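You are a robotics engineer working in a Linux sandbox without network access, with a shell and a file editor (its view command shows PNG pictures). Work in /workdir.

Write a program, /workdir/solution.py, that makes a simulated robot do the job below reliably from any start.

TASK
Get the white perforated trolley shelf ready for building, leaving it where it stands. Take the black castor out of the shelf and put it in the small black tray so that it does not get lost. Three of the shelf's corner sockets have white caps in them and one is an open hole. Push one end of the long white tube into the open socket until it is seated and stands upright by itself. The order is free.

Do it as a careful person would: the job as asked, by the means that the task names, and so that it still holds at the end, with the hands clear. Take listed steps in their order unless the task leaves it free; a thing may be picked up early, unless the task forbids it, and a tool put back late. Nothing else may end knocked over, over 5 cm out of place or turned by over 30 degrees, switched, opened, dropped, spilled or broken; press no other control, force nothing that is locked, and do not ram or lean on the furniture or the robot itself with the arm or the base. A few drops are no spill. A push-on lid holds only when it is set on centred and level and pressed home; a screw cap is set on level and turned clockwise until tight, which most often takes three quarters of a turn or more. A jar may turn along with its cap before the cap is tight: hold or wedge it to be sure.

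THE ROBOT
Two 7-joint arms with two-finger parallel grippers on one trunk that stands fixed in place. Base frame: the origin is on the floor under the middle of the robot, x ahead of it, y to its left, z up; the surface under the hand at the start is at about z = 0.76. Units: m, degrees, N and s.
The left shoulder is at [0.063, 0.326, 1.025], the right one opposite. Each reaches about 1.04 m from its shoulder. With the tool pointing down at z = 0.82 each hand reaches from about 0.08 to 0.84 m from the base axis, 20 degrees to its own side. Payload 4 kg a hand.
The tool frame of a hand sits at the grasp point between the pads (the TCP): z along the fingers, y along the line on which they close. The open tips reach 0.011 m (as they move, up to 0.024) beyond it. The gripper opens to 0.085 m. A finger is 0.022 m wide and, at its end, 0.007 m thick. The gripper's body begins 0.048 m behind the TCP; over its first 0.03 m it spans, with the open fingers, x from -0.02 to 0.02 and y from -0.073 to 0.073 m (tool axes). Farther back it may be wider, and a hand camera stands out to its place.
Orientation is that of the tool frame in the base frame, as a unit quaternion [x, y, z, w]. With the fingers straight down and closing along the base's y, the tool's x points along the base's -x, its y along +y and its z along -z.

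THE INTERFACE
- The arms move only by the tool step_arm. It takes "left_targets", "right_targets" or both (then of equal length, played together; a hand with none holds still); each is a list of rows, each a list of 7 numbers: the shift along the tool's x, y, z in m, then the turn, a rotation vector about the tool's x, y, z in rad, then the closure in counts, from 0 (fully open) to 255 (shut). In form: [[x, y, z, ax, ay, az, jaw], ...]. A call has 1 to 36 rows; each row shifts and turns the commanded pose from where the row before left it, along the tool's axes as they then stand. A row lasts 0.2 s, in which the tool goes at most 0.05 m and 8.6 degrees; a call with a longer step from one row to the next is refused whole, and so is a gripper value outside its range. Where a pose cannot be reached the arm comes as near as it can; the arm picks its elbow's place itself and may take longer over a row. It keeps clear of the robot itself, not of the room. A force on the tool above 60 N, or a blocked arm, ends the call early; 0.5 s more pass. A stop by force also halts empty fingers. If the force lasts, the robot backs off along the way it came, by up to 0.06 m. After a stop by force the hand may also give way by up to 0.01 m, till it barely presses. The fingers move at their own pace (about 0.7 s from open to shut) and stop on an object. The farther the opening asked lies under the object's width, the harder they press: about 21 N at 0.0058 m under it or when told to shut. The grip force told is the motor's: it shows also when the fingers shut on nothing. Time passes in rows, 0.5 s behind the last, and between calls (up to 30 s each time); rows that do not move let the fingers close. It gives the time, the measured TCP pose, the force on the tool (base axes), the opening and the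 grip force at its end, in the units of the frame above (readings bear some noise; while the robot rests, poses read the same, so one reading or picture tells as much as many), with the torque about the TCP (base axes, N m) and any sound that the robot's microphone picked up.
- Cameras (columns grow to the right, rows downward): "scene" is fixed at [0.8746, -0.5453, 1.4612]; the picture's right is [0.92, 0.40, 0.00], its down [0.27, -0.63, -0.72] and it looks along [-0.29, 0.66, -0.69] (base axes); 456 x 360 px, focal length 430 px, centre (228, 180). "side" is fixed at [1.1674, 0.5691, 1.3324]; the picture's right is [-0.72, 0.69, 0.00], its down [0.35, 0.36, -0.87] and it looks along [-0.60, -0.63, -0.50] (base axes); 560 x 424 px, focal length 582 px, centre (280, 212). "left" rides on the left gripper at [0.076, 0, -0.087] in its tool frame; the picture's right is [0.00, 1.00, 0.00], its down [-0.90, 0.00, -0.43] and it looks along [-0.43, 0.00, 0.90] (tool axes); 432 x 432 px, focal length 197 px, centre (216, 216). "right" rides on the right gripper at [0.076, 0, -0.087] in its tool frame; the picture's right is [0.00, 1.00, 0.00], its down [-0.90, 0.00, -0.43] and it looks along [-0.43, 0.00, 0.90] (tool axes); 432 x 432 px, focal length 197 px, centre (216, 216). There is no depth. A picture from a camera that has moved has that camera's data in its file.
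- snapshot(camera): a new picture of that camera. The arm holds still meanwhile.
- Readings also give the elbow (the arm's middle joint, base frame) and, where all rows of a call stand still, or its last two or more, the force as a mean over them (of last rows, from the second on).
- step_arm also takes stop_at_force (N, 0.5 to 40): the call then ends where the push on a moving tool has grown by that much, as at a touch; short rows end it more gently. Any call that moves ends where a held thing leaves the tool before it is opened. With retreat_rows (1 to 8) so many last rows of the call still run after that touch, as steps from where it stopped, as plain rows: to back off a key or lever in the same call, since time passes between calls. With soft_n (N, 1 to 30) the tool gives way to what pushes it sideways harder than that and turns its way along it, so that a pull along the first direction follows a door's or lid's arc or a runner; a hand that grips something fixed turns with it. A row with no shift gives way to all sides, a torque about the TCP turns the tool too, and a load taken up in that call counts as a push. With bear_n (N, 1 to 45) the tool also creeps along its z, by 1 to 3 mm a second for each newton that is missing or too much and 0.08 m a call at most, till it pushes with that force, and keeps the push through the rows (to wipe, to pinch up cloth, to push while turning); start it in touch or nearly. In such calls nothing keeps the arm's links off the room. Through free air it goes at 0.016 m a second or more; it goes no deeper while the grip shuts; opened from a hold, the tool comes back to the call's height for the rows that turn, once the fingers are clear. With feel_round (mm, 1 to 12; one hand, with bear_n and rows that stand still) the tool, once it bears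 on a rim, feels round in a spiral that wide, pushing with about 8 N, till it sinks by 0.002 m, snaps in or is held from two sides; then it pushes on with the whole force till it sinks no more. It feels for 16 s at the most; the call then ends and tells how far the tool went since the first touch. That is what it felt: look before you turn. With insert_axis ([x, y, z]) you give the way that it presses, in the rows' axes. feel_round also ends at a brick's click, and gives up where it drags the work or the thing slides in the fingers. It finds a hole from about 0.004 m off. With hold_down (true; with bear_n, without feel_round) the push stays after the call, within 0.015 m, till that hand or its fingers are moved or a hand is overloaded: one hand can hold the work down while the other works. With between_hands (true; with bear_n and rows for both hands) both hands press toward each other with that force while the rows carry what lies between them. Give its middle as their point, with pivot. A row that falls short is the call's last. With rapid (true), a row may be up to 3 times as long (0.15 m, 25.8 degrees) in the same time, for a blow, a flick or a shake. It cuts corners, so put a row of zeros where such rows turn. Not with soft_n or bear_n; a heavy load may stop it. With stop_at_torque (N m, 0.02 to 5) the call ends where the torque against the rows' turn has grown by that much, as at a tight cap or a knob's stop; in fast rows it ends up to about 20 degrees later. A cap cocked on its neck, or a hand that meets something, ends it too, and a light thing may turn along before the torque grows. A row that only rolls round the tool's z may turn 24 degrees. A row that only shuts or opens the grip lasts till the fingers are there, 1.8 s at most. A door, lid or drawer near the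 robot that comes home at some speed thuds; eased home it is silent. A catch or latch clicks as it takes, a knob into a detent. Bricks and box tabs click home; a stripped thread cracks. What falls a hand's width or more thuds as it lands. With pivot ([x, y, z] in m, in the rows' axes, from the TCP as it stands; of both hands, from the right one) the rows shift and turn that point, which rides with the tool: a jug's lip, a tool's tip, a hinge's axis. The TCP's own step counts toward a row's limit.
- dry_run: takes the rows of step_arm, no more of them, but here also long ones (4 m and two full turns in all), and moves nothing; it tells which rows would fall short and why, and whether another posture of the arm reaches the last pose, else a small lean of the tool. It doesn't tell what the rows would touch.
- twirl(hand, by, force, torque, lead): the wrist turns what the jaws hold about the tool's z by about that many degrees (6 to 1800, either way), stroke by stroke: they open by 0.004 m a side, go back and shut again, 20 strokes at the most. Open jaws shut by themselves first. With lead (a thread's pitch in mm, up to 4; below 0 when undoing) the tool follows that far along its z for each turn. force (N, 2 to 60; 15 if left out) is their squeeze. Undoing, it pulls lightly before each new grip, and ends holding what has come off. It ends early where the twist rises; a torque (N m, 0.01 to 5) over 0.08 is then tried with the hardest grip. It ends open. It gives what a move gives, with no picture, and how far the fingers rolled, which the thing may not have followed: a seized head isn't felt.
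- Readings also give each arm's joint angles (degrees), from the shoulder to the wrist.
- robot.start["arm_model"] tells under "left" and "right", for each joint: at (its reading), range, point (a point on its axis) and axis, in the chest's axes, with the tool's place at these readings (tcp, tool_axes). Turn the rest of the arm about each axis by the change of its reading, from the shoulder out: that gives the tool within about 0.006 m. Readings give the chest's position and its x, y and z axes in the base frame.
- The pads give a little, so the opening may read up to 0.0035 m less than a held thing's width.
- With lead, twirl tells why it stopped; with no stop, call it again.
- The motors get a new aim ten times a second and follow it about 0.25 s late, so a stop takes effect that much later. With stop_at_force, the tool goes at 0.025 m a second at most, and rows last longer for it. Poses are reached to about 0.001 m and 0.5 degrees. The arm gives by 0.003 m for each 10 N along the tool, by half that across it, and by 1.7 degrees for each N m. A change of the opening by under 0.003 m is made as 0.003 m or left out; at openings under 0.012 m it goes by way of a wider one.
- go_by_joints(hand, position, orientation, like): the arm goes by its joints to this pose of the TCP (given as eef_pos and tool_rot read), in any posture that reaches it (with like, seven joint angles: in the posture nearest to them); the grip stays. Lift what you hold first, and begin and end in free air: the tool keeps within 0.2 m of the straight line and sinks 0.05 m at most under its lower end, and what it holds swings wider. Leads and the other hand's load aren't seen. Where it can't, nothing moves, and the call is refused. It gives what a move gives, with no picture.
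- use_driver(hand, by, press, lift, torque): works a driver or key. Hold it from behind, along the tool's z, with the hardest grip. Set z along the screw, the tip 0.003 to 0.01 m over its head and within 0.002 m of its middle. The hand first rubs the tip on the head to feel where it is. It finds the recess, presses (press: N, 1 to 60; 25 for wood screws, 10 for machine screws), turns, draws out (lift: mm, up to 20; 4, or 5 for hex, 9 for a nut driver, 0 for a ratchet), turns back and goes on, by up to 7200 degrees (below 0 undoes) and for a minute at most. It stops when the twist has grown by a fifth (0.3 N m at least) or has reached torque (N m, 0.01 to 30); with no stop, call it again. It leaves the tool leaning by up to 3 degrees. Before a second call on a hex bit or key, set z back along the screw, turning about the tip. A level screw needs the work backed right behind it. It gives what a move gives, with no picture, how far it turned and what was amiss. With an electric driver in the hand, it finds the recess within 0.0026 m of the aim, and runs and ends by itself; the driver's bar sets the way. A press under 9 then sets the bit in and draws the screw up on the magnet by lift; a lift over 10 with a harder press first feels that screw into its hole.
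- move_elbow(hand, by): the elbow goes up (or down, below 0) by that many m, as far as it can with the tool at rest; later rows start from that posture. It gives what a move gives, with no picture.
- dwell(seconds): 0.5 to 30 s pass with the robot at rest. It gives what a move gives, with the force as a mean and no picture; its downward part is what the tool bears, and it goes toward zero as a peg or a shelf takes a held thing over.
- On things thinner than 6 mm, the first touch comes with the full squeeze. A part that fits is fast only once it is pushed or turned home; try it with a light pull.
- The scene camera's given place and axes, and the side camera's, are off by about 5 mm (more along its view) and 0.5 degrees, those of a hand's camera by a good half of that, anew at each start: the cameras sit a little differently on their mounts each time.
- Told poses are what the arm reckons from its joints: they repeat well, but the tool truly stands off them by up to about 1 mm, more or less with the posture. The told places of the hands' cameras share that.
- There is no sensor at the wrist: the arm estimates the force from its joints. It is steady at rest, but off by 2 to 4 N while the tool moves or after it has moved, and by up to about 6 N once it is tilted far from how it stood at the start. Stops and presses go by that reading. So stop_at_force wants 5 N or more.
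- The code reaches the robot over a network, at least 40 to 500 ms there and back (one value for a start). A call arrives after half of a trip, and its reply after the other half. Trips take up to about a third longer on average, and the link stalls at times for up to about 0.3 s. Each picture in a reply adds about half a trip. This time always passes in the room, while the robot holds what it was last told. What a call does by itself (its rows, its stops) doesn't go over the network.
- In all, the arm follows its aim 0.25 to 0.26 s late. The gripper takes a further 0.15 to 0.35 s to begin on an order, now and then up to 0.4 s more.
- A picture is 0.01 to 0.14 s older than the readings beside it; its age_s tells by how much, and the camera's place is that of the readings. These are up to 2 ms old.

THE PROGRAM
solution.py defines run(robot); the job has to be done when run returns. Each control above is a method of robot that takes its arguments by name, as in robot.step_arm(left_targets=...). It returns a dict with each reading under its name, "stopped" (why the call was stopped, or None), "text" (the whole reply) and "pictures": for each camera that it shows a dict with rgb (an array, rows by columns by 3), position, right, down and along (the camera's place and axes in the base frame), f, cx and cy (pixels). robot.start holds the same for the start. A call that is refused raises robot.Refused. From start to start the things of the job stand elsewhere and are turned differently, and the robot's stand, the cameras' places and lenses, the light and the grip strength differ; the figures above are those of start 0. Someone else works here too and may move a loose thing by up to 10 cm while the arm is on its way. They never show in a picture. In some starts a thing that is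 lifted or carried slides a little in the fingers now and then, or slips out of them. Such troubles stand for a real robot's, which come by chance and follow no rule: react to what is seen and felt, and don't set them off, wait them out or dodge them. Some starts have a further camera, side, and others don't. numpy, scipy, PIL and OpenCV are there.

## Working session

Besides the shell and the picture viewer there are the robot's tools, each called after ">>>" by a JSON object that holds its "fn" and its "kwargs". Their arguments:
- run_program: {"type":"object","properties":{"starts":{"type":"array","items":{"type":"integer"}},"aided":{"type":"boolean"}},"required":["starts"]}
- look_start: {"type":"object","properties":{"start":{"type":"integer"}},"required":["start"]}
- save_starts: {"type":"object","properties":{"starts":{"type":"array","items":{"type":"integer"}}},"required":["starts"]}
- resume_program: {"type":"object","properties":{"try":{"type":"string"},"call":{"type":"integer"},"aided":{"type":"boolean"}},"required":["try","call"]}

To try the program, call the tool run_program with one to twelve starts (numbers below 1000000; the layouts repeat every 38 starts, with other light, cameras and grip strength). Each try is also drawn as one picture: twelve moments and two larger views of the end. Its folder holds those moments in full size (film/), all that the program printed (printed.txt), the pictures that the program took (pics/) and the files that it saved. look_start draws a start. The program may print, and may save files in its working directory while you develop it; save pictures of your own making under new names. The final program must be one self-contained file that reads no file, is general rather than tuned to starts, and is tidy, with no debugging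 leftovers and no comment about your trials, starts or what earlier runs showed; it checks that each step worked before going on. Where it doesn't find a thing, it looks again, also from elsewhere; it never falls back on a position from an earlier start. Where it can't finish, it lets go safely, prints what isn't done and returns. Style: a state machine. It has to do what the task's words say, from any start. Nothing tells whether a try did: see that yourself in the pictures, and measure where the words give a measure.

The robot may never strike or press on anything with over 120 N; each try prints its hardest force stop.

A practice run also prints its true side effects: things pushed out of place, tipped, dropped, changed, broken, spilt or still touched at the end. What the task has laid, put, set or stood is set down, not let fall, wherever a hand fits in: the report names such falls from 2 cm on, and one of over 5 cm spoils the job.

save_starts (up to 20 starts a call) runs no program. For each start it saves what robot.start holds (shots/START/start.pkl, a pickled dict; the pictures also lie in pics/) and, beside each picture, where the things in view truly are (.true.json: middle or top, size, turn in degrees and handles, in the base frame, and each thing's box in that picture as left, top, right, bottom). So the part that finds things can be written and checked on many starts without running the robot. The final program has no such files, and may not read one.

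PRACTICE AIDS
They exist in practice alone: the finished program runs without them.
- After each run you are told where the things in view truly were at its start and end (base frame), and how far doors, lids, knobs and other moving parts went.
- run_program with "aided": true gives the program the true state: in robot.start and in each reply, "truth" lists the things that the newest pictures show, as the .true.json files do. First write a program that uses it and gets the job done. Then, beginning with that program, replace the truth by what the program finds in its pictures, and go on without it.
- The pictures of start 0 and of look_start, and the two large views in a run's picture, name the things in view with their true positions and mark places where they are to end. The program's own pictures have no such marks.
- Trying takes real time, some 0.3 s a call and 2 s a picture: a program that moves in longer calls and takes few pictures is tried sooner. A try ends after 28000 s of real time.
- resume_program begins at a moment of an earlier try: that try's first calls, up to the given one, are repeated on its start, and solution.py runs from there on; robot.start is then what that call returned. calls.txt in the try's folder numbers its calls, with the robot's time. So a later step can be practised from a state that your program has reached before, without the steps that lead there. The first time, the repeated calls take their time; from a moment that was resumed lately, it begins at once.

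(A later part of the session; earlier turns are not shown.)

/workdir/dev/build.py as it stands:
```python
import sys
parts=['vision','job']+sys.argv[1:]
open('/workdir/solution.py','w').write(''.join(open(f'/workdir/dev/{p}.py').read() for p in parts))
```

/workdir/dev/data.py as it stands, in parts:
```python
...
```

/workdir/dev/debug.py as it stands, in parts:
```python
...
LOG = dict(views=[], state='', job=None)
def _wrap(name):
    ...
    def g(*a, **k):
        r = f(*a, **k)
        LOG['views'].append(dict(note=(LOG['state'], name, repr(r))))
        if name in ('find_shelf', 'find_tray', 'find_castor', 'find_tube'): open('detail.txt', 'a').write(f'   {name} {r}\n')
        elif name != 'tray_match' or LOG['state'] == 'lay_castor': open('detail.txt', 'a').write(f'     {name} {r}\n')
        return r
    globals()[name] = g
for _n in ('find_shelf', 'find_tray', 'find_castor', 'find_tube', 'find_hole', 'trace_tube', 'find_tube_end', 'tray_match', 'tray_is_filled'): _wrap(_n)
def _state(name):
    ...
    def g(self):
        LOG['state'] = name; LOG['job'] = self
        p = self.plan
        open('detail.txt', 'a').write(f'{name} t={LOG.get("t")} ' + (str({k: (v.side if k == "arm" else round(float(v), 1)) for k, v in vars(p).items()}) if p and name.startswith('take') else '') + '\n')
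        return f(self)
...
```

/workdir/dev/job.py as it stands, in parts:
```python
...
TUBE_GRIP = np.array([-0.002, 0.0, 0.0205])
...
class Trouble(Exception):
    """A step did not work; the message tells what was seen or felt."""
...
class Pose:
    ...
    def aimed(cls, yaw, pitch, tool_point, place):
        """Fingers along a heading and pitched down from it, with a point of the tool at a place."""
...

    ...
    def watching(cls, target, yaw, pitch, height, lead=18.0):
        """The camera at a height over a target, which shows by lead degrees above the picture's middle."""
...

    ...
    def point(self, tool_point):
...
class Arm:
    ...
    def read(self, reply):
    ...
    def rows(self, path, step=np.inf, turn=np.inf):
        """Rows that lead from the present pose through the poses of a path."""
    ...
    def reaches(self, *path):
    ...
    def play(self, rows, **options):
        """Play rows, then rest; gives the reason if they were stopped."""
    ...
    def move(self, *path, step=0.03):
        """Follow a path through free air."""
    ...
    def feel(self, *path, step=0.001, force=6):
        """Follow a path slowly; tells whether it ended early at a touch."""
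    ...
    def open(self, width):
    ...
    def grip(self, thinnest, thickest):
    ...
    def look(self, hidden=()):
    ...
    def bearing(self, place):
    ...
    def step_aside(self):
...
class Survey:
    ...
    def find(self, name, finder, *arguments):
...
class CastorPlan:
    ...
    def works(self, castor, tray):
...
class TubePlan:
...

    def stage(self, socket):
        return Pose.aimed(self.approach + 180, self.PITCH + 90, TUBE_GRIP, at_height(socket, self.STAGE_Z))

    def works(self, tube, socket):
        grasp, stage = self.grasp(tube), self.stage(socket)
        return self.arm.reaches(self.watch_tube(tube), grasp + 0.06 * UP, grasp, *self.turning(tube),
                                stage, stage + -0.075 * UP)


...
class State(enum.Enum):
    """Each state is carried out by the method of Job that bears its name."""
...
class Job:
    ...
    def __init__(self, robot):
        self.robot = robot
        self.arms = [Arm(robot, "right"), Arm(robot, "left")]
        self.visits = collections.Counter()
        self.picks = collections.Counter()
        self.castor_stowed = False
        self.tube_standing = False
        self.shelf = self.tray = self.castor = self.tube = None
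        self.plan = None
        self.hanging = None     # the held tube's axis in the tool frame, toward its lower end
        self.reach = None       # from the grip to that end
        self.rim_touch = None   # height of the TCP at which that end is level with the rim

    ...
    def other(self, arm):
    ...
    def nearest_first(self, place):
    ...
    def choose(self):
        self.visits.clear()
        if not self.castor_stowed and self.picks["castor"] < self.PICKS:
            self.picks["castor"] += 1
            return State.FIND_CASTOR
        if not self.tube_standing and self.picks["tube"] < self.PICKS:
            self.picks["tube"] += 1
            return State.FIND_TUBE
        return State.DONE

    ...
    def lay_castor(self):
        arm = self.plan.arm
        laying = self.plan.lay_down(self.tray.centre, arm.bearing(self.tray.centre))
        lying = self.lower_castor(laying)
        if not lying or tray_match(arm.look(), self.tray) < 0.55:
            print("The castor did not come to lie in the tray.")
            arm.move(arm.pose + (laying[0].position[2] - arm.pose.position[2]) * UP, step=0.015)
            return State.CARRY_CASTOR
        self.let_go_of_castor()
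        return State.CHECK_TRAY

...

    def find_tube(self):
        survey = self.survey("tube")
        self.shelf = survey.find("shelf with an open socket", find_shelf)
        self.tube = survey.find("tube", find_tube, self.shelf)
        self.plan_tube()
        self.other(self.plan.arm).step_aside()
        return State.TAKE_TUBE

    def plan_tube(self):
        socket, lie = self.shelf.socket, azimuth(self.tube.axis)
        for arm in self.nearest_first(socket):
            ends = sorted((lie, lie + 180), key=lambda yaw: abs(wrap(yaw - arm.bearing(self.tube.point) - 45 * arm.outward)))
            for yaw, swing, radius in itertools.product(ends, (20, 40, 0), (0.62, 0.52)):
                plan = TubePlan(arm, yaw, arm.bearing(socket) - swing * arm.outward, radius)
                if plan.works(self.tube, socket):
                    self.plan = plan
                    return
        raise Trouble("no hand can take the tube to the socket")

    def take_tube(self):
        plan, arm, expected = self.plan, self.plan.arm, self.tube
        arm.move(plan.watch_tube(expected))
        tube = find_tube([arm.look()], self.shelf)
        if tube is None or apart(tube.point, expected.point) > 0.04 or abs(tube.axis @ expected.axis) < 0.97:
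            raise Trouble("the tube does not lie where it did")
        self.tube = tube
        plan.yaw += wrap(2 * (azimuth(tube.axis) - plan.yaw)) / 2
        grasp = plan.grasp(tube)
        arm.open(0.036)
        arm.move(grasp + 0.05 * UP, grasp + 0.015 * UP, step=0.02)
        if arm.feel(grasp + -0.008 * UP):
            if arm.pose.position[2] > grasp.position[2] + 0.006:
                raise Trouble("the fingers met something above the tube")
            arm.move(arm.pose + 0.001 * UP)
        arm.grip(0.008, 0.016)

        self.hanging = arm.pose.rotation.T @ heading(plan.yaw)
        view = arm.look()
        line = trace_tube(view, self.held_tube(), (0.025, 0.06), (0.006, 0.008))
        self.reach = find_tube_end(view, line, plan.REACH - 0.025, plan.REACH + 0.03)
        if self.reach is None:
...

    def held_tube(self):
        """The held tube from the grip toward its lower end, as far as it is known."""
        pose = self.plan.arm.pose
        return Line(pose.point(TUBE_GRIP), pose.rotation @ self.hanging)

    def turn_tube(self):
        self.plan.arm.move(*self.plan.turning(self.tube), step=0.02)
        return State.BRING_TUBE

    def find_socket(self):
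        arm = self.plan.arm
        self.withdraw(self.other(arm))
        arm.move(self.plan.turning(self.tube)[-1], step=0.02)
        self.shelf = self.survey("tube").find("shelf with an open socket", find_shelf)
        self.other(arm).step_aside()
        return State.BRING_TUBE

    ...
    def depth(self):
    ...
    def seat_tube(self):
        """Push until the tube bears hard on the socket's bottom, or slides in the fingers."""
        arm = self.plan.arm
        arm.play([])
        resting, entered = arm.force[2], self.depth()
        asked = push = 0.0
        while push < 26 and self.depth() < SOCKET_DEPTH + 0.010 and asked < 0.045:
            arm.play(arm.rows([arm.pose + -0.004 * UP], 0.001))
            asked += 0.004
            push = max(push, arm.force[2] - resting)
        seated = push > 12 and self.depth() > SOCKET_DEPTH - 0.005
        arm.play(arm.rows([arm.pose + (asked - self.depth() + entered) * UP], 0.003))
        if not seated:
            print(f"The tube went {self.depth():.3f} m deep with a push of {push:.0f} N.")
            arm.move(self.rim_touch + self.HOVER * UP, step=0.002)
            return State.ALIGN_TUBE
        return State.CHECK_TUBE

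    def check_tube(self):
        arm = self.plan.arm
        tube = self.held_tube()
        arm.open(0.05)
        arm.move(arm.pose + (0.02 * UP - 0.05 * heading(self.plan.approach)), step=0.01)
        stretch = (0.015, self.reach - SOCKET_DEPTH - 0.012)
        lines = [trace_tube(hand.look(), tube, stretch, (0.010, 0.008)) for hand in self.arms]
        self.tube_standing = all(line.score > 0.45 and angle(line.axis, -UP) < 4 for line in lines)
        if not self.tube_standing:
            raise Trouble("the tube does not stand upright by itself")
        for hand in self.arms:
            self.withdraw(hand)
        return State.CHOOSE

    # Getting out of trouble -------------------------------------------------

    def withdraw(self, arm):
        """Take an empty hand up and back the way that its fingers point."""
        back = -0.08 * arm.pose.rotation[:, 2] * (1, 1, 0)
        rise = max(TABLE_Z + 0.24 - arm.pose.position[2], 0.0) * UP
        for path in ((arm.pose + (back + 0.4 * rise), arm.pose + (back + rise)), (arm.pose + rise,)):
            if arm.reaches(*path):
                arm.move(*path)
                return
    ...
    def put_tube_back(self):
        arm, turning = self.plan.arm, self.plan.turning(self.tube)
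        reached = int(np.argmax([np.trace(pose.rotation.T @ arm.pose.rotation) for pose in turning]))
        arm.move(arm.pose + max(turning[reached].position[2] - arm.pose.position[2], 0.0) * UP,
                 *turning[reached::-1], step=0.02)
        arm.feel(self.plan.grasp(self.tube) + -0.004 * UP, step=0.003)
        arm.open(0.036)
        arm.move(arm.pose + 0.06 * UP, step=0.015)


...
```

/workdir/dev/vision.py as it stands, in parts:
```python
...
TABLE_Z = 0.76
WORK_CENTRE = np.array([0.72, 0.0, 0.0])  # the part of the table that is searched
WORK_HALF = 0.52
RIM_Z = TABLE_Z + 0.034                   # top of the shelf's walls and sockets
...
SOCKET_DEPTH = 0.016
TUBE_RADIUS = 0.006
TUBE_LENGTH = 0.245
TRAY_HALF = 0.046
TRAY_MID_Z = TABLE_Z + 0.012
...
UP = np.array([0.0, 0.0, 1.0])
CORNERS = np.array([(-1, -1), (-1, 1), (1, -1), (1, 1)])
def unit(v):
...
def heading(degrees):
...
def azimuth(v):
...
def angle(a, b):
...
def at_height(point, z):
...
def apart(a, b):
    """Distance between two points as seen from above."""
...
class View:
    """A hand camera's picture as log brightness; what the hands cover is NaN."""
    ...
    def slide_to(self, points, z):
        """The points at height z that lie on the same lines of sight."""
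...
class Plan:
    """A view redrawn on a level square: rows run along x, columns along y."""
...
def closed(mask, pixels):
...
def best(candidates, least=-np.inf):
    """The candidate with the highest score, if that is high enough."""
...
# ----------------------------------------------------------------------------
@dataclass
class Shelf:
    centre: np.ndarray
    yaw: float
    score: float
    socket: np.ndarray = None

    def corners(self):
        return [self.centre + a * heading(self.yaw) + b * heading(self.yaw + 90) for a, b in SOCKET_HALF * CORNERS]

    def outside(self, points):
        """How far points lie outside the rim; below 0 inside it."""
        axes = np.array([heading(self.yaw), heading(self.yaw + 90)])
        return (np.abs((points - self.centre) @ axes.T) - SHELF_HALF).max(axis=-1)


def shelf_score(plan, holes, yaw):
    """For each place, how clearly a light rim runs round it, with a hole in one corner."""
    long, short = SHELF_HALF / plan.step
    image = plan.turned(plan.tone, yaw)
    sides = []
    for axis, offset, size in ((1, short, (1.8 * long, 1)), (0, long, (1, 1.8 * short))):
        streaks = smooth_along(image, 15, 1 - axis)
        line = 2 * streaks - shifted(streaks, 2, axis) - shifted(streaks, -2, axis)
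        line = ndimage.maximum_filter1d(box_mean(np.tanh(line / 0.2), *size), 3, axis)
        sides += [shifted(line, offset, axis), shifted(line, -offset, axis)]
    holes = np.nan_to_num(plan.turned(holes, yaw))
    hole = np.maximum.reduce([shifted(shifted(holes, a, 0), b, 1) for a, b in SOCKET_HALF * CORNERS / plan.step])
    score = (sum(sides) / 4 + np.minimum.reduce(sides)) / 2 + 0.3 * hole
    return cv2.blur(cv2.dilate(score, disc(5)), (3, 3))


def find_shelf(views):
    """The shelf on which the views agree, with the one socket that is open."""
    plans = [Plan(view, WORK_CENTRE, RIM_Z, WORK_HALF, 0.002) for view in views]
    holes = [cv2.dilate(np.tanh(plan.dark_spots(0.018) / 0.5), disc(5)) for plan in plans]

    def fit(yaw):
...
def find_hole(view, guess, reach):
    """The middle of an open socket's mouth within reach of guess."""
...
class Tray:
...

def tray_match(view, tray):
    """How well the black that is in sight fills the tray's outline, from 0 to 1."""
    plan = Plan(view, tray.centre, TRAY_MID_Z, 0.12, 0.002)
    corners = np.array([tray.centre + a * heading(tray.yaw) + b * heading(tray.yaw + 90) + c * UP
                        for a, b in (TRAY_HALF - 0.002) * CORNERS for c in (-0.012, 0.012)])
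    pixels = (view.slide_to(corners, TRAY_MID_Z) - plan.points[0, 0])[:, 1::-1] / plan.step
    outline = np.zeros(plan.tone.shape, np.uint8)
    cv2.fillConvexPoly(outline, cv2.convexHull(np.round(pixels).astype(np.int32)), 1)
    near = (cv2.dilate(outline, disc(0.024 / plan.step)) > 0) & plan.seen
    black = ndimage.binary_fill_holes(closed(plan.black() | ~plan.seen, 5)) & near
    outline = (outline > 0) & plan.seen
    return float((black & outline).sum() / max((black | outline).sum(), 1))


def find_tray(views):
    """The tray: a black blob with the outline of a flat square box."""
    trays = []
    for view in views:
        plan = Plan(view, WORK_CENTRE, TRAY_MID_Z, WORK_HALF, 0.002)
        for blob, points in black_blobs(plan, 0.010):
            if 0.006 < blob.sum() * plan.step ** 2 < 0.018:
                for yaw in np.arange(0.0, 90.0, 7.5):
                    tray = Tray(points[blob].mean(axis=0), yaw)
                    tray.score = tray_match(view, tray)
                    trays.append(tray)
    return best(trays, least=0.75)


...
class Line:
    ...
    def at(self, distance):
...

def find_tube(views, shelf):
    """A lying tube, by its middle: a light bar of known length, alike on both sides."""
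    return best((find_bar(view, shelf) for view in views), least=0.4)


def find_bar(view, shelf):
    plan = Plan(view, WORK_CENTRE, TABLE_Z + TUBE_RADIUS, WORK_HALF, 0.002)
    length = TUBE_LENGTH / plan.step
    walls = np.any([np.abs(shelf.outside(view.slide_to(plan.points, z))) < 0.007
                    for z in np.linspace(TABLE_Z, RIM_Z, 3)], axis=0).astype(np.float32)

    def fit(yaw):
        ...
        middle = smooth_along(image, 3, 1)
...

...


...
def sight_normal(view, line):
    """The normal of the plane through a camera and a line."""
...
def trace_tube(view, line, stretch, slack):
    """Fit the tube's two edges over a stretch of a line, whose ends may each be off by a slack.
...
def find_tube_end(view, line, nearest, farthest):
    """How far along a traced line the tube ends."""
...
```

View /workdir/dev/g.png

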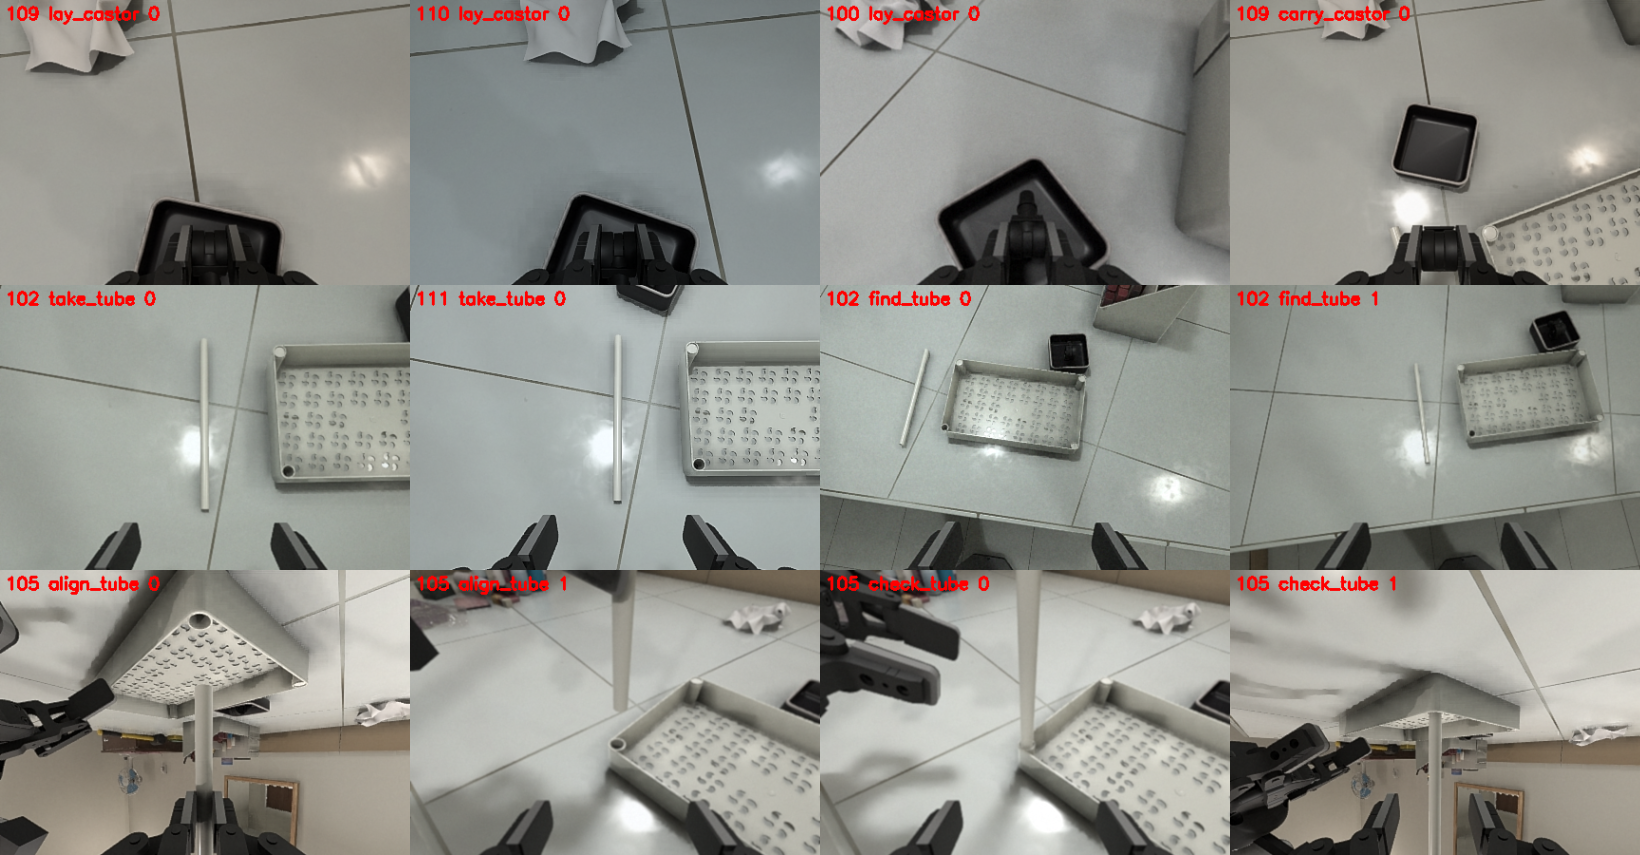

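```bash
cd /workdir; cat > dev/edit.py <<'E'
def sub(path, *pairs):
    s=open(path).read()
    for a,b in pairs:
        if isinstance(a,tuple):
            i=s.index(a[0]); j=s.index(a[1],i); s=s[:i]+b+s[j:]
        else:
            assert s.count(a)==1,(s.count(a),a); s=s.replace(a,b)
    open(path,'w').write(s)
E
python - <<'E'
import sys; sys.path.insert(0,'dev')
from edit import sub
sub('dev/vision.py',
(('def tray_match','def find_tray'),'''def tray_masks(view, tray):
    """Round a tray: what is in sight, what of that is black, and how far each place is outside its outline."""
    plan = Plan(view, tray.centre, TRAY_MID_Z, 0.12, 0.002)
    corners = np.array([tray.centre + a * heading(tray.yaw) + b * heading(tray.yaw + 90) + c * UP
                        for a, b in (TRAY_HALF - 0.002) * CORNERS for c in (-0.012, 0.012)])
    pixels = (view.slide_to(corners, TRAY_MID_Z) - plan.points[0, 0])[:, 1::-1] / plan.step
    outline = np.zeros(plan.tone.shape, np.uint8)
    cv2.fillConvexPoly(outline, cv2.convexHull(np.round(pixels).astype(np.int32)), 1)
    outside = (ndimage.distance_transform_edt(1 - outline) - ndimage.distance_transform_edt(outline)) * plan.step
    black = ndimage.binary_fill_holes(closed(plan.black(), 5) | ~plan.seen) & plan.seen
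    return plan.seen, black, outside


def tray_match(view, tray):
    """How well the black fills a tray's outline, from 0 to 1."""
    _, black, outside = tray_masks(view, tray)
    black &= outside < 0.012
    return float((black & (outside < 0)).sum() / (black | (outside < 0)).sum())


def tray_is_there(view, tray):
    """Whether the part of the tray that shows past the fingers lies where it should."""
    seen, black, outside = tray_masks(view, tray)
    inner, outer = seen & (outside < -0.006), seen & (outside > 0.010) & (outside < 0.025)
    return inner.any() and black[inner].mean() > 0.6 and black[outer].mean() < 0.25


'''),
(('def find_tube(','    length = TUBE_LENGTH'),'''def find_tube(views, shelf, around=WORK_CENTRE, half=WORK_HALF):
    """A lying tube, by its middle: a light bar of known length, alike on both sides."""
    return best((find_bar(view, shelf, around, half) for view in views), least=0.4)


def locate_tube(views, shelf, expected):
    """The tube in space, from a view on either side of where it is expected."""
    bars = [find_tube([view], shelf, expected.point, 0.25) for view in views]
    if any(bar is None or abs(bar.axis @ expected.axis) < 0.94 for bar in bars):
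        return None
    normals = [sight_normal(view, trace_tube(view, bar, (-0.1, 0.1), (0.004, 0.004)))
               for view, bar in zip(views, bars)]
    axis = unit(np.cross(*normals))
    axis *= np.sign(axis @ expected.axis)
    offsets = [normal @ view.origin for normal, view in zip(normals, views)]
    middle = expected.point
    for _ in range(2):
        level = np.mean([view.slide_to(bar.point, middle[2]) for view, bar in zip(views, bars)], axis=0)
        middle = np.linalg.solve([*normals, axis], [*offsets, axis @ level])
    tube = Line(middle, axis)
    ends = [find_tube_end(view, tube, TUBE_LENGTH / 2 - 0.025, TUBE_LENGTH / 2 + 0.025) for view in views]
    if None not in ends and np.ptp(ends) < 0.008:
        tube.point = tube.at(np.mean(ends) - TUBE_LENGTH / 2)
    heights = [tube.at(end * TUBE_LENGTH / 2)[2] - TABLE_Z - TUBE_RADIUS for end in (-1, 1)]
    if max(np.abs(heights)) < 0.012:
        return Line(at_height(tube.point, TABLE_Z + TUBE_RADIUS), heading(azimuth(axis)))
    return tube if -0.015 < min(heights) < 0.05 and max(heights) < 0.12 else None


def find_bar(view, shelf, around, half):
    plan = Plan(view, around, TABLE_Z + TUBE_RADIUS, half, 0.002)
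'''))
sub('dev/job.py',
('''        if not lying or tray_match(arm.look(), self.tray) < 0.55:''','''        if not lying or not tray_is_there(arm.look(), self.tray):'''),
(('@dataclass\nclass TubePlan','    def stage'),'''@dataclass
class TubePlan:
    """The tube is taken from above and turned end down, with the hand's camera under the hand."""

    arm: Arm
    tube: Line         # as it lies; its axis points to the end that goes into the socket
    approach: float    # heading of the fingers at the socket
    radius: float      # how far from the shoulder the tube is turned

    REACH = 0.09       # from the grip to that end
    PITCH = 70.0
    STAGE_Z = RIM_Z + 0.04 + REACH

    def grip_point(self):
        return self.tube.at(TUBE_LENGTH / 2 - self.REACH)

    def watch_tube(self):
        yaw = azimuth(self.tube.axis)
        pose = Pose.watching(self.tube.point, yaw, 58, 0.25, lead=22)
        return [pose + side * heading(yaw + 90) for side in (-0.07, 0.07)]

    def grasp(self):
        slope = 90 - angle(self.tube.axis, UP)
        return Pose.aimed(azimuth(self.tube.axis), self.PITCH - slope, TUBE_GRIP, self.grip_point())

    def turning(self):
        """From over the place where the tube lay until it hangs upright."""
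        yaw, outward = azimuth(self.tube.axis), self.arm.outward
        start = at_height(self.grip_point(), max(RIM_Z + 0.05, self.grip_point()[2] + 0.04))
        place = start - max(apart(start, self.arm.shoulder) - self.radius, 0) * heading(self.arm.bearing(start))
        spin = outward * ((outward * (self.approach + 180 - yaw) + 60) % 360 - 60)
        return [Pose.aimed(yaw, self.PITCH, TUBE_GRIP, start)] + [
            Pose.aimed(yaw + share * spin, self.PITCH + share * 90, TUBE_GRIP,
                       place + np.sin(share * np.pi / 2) * (self.STAGE_Z - place[2]) * UP)
            for share in np.linspace(0, 1, 9)]

'''),
(('    def works(self, tube, socket)','\n\n# -----'),'''    def works(self, socket):
        grasp, stage = self.grasp(), self.stage(socket)
        return self.arm.reaches(*self.watch_tube(), grasp + 0.06 * UP, grasp, *self.turning(),
                                stage, stage + -0.075 * UP)
'''),
(('    def find_tube(self)','    def held_tube'),'''    def find_tube(self):
        survey = self.survey("tube")
        self.shelf = survey.find("shelf with an open socket", find_shelf)
        self.plan_tube(survey.find("tube", find_tube, self.shelf))
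        self.other(self.plan.arm).step_aside()
        return State.TAKE_TUBE

    def plan_tube(self, tube):
        socket = self.shelf.socket
        for arm in self.nearest_first(socket):
            handy = heading(arm.bearing(tube.point) + 45 * arm.outward)
            axes = sorted((tube.axis, -tube.axis), key=lambda axis: -axis @ handy)
            for axis, swing, radius in itertools.product(axes, (20, 40, 0), (0.62, 0.52)):
                plan = TubePlan(arm, Line(tube.point, axis), arm.bearing(socket) - swing * arm.outward, radius)
                if plan.works(socket):
                    self.plan = plan
                    return
        raise Trouble("no hand can take the tube to the socket")

    def take_tube(self):
        plan, arm = self.plan, self.plan.arm
        views = []
        for pose in plan.watch_tube():
            arm.move(pose)
            views.append(arm.look())
        tube = locate_tube(views, self.shelf, plan.tube)
        if tube is None or apart(tube.point, plan.tube.point) > 0.05:
            raise Trouble("the tube does not lie where it did")
        plan.tube = tube
        grasp = plan.grasp()
        arm.open(0.036)
        arm.move(grasp + 0.06 * UP, grasp + 0.035 * UP, step=0.02)
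        if arm.feel(grasp + 0.008 * UP, step=0.004, force=8) or arm.feel(grasp + -0.008 * UP):
            if arm.pose.position[2] > grasp.position[2] + 0.006:
                raise Trouble("the fingers met something above the tube")
            arm.move(arm.pose + 0.001 * UP)
        arm.grip(0.008, 0.016)

        self.hanging = arm.pose.rotation.T @ tube.axis
        view = arm.look()
        line = trace_tube(view, self.held_tube(), (0.025, 0.06), (0.006, 0.008))
        self.reach = find_tube_end(view, line, plan.REACH - 0.025, plan.REACH + 0.03)
        if self.reach is None:
            arm.open(0.036)
            raise Trouble("the tube's end does not show at the right distance from the fingers")
        return State.TURN_TUBE

'''),
('self.plan.arm.move(*self.plan.turning(self.tube), step=0.02)','self.plan.arm.move(*self.plan.turning(), step=0.02)'),
('arm.move(self.plan.turning(self.tube)[-1], step=0.02)','arm.move(self.plan.turning()[-1], step=0.02)'),
('self.plan.arm, self.plan.turning(self.tube)','self.plan.arm, self.plan.turning()'),
('self.plan.grasp(self.tube) +','self.plan.grasp() +'),
('self.shelf = self.tray = self.castor = self.tube = None','self.shelf = self.tray = self.castor = None'),
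(('        seated = push > 12','    # Getting out'),'''        arm.play(arm.rows([arm.pose + (asked - self.depth() + entered) * UP], 0.003))
        if push < 6:
            print("Nothing bore the tube's end.")
            arm.move(self.rim_touch + self.HOVER * UP, step=0.004)
            return State.ALIGN_TUBE
        self.seated = push > 14
        return State.CHECK_TUBE

    def check_tube(self):
        """Let go, and see from both sides whether the tube stands upright by itself."""
        arm, gripped, tube = self.plan.arm, self.plan.arm.pose, self.held_tube()
        foot = tube.at((tube.point[2] - RIM_Z) / -tube.axis[2])
        arm.open(0.05)
        arm.move(gripped + (0.02 * UP - 0.05 * heading(self.plan.approach)), step=0.01)
        views = [hand.look() for hand in self.arms]
        lines = [trace_tube(view, Line(foot, UP), (0.008, 0.075), (0.010, 0.014)) for view in views]
        if any(find_hole(view, foot, 0.015) is not None for view in views) or best(lines, least=0.5) is None:
            raise Trouble("the tube has not stayed in the socket")
        self.tube_standing = self.seated and all(angle(line.axis, UP) < 4 for line in lines if line.score > 0.5)
        if not self.tube_standing and self.visits[State.CHECK_TUBE] < 3:
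            print("The tube is not seated upright yet.")
            arm.move(gripped + 0.006 * UP, step=0.01)
            arm.grip(0.008, 0.016)
            self.rim_touch = arm.pose + (SOCKET_DEPTH - 0.004) * UP
            return State.SEAT_TUBE
        for hand in self.arms:
            self.withdraw(hand)
        return State.DONE

'''),
('''        self.tube_standing = False
''','''        self.tube_standing = False
        self.seated = False
'''),
('if not self.tube_standing and self.picks["tube"]','if self.picks["tube"]'),
)
sub('dev/debug.py',("'tray_match', 'tray_is_filled')","'tray_is_there', 'tray_is_filled', 'locate_tube')"),
('''else round(float(v), 1))''','''else v if k == "tube" else round(float(v), 1))'''),
("""        elif name != 'tray_match' or LOG['state'] == 'lay_castor': open""","        else: open"))
E
cat >> dev/data.py <<'E'
def logviews(d,state):
    from vision import View
    return [View(v['pic'],v['tip'],v['hidden']) for v in pickle.load(open(d+'/log.pkl','rb')) if v.get('state')==state]
def notes(d,state,name):
    import vision; from numpy import array
    ns=dict(vars(vision),array=array)
    return [eval(v['note'][2],ns) for v in pickle.load(open(d+'/log.pkl','rb')) if 'note' in v and v['note'][:2]==(state,name)]
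E
cat > dev/t8.py <<'E'
import sys; sys.path.insert(0,'dev')
from data import *; from vision import *
import vision
for d in sorted(glob.glob('runs/011_*')):
    w=logviews(d,'lay_castor')[0]; t=notes(d,'carry_castor','find_tray')[0]
    def f(t):
        seen,black,o=tray_masks(w,t); i,ou=seen&(o<-0.006),seen&(o>0.010)&(o<0.025)
        return '%d %.2f %.2f'%(i.sum(),black[i].mean() if i.any() else -1,black[ou].mean())
    ah=unit(w.axes[2]*[1,1,0]); sd=np.cross(UP,ah)
    res=[''.join('T' if tray_is_there(w,Tray(t.centre+r*heading(a+azimuth(ah)),t.yaw)) else '.' for a in range(0,360,45)) for r in(0.006,0.03,0.05,0.08)]
    t2=find_tray(logviews(d,'carry_castor')[:1])
    V=logviews(d,'check_tube'); l=notes(d,'check_tube','trace_tube')[0]; foot=at_height(l.point,RIM_Z)
    sc=[trace_tube(v,Line(foot,UP),(0.008,0.075),(0.010,0.014)) for v in V]
    no=[max(trace_tube(v,Line(foot+0.04*s*sight_normal(v,Line(foot,UP)),UP),(0.008,0.075),(0.010,0.014)).score for s in(-1,1)) for v in V]
    print(d[-3:],f(t),res,'%.2f'%t2.score,'| stand',[(round(s.score,2),round(angle(s.axis,UP),1)) for s in sc],'none',np.round(no,2),'hole',[find_hole(v,foot,0.015) is not None for v in V])
E
python dev/t8.py
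```

```text
100 675 0.99 0.00 ['TTTTTTTT', '........', '........', '........'] 0.85 | stand [(0.55, 0.4), (0.78, 0.0)] none [0.34 0.27] hole [False, False]
101 720 1.00 0.00 ['TTTTTTTT', '..T.....', '........', '........'] 0.87 | stand [(0.81, 0.0), (0.86, 0.0)] none [0.4  0.36] hole [False, False]
102 764 1.00 0.00 ['TTTTTTTT', '..T...T.', '........', '........'] 0.87 | stand [(0.89, 0.4), (0.79, 0.4)] none [0.34 0.3 ] hole [False, False]
103 754 0.99 0.00 ['TTTTTTTT', '..T...T.', '........', '........'] 0.87 | stand [(0.74, 0.0), (0.9, 0.3)] none [0.38 0.42] hole [False, False]
104 744 1.00 0.00 ['TTTTTTTT', '..T.....', '........', '........'] 0.87 | stand [(0.66, 0.2), (0.69, 1.0)] none [0.39 0.27] hole [False, False]
105 725 1.00 0.00 ['TTTTTTTT', '..T.....', '........', '........'] 0.89 | stand [(0.57, 0.1), (0.88, 0.4)] none [0.34 0.32] hole [False, False]
106 765 1.00 0.00 ['TTTTTTTT', '..T...T.', '........', '........'] 0.88 | stand [(0.88, 0.4), (0.62, 0.1)] none [0.34 0.35] hole [False, False]
107 721 1.00 0.01 ['TTTTTTTT', '..T...T.', '........', '........'] 0.86 | stand [(0.82, 0.4), (0.62, 0.4)] none [0.41 0.24] hole [False, False]
108 193 1.00 0.00 ['TTTTTTTT', '..T.....', '........', '........'] 0.89 | stand [(0.79, 0.4), (0.6, 0.1)] none [0.38 0.3 ] hole [False, False]
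109 174 0.91 0.01 ['.TTTTTT.', '........', '........', '........'] 0.88 | stand [(0.89, 0.1), (0.83, 0.0)] none [0.42 0.33] hole [False, False]
110 169 0.98 0.00 ['.TTTTTT.', '........', '........', '........'] 0.89 | stand [(0.89, 0.0), (0.9, 0.0)] none [0.29 0.39] hole [False, False]
111 173 0.99 0.01 ['TTTTTTTT', '......T.', '........', '........'] 0.86 | stand [(0.88, 0.4), (0.84, 0.4)] none [0.42 0.3 ] hole [False, True]
```

```bash
cd /workdir; python - <<'E'
import sys; sys.path.insert(0,'dev')
from edit import sub
sub('dev/vision.py',('''seen & (outside < -0.006), seen & (outside > 0.010) & (outside < 0.025)
    return inner.any() and black[inner].mean() > 0.6 and black[outer].mean() < 0.25''','''seen & (outside < -0.006), seen & (outside > 0.010) & (outside < 0.030)
    return inner.any() and black[inner].mean() > 0.3 and black[outer].mean() < 0.15'''))
sub('dev/job.py',('''        if any(find_hole(view, foot, 0.015) is not None for view in views) or best(lines, least=0.5) is None:''','''        if np.mean([line.score for line in lines]) < 0.5:'''),
('''        views = [hand.look() for hand in self.arms]
        lines = [trace_tube(view, Line(foot, UP), (0.008, 0.075), (0.010, 0.014)) for view in views]''','''        lines = [trace_tube(hand.look(), Line(foot, UP), (0.008, 0.075), (0.010, 0.014)) for hand in self.arms]'''))
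E
python dev/t8.py | cut -d'|' -f1; python dev/build.py debug; python -c "import solution"
```

```text
100 675 0.99 0.00 ['TTTTTTTT', 'TT....TT', 'TT......', '........'] 0.85 
101 720 1.00 0.00 ['TTTTTTTT', 'TT....TT', 'TT......', '........'] 0.87 
102 764 1.00 0.00 ['TTTTTTTT', 'TT....TT', 'TT......', '........'] 0.87 
103 754 0.99 0.00 ['TTTTTTTT', 'TTT...TT', 'T.......', '........'] 0.87 
104 744 1.00 0.00 ['TTTTTTTT', 'TT....TT', 'TT......', '........'] 0.87 
105 725 1.00 0.00 ['TTTTTTTT', 'TTT....T', 'TT.....T', '........'] 0.89 
106 765 1.00 0.00 ['TTTTTTTT', 'TT.....T', 'TT.....T', '........'] 0.88 
107 721 1.00 0.01 ['TTTTTTTT', 'TT.....T', 'TT.....T', '........'] 0.86 
108 193 1.00 0.00 ['TTTTTTTT', '..T...TT', '..T.....', '........'] 0.89 
109 174 0.91 0.01 ['TTTTTTTT', '..T...T.', '........', '........'] 0.88 
110 169 0.98 0.00 ['TTTTTTTT', '........', '........', '........'] 0.89 
111 173 0.99 0.01 ['TTTTTTTT', '..T...T.', '......T.', '........'] 0.86 
```

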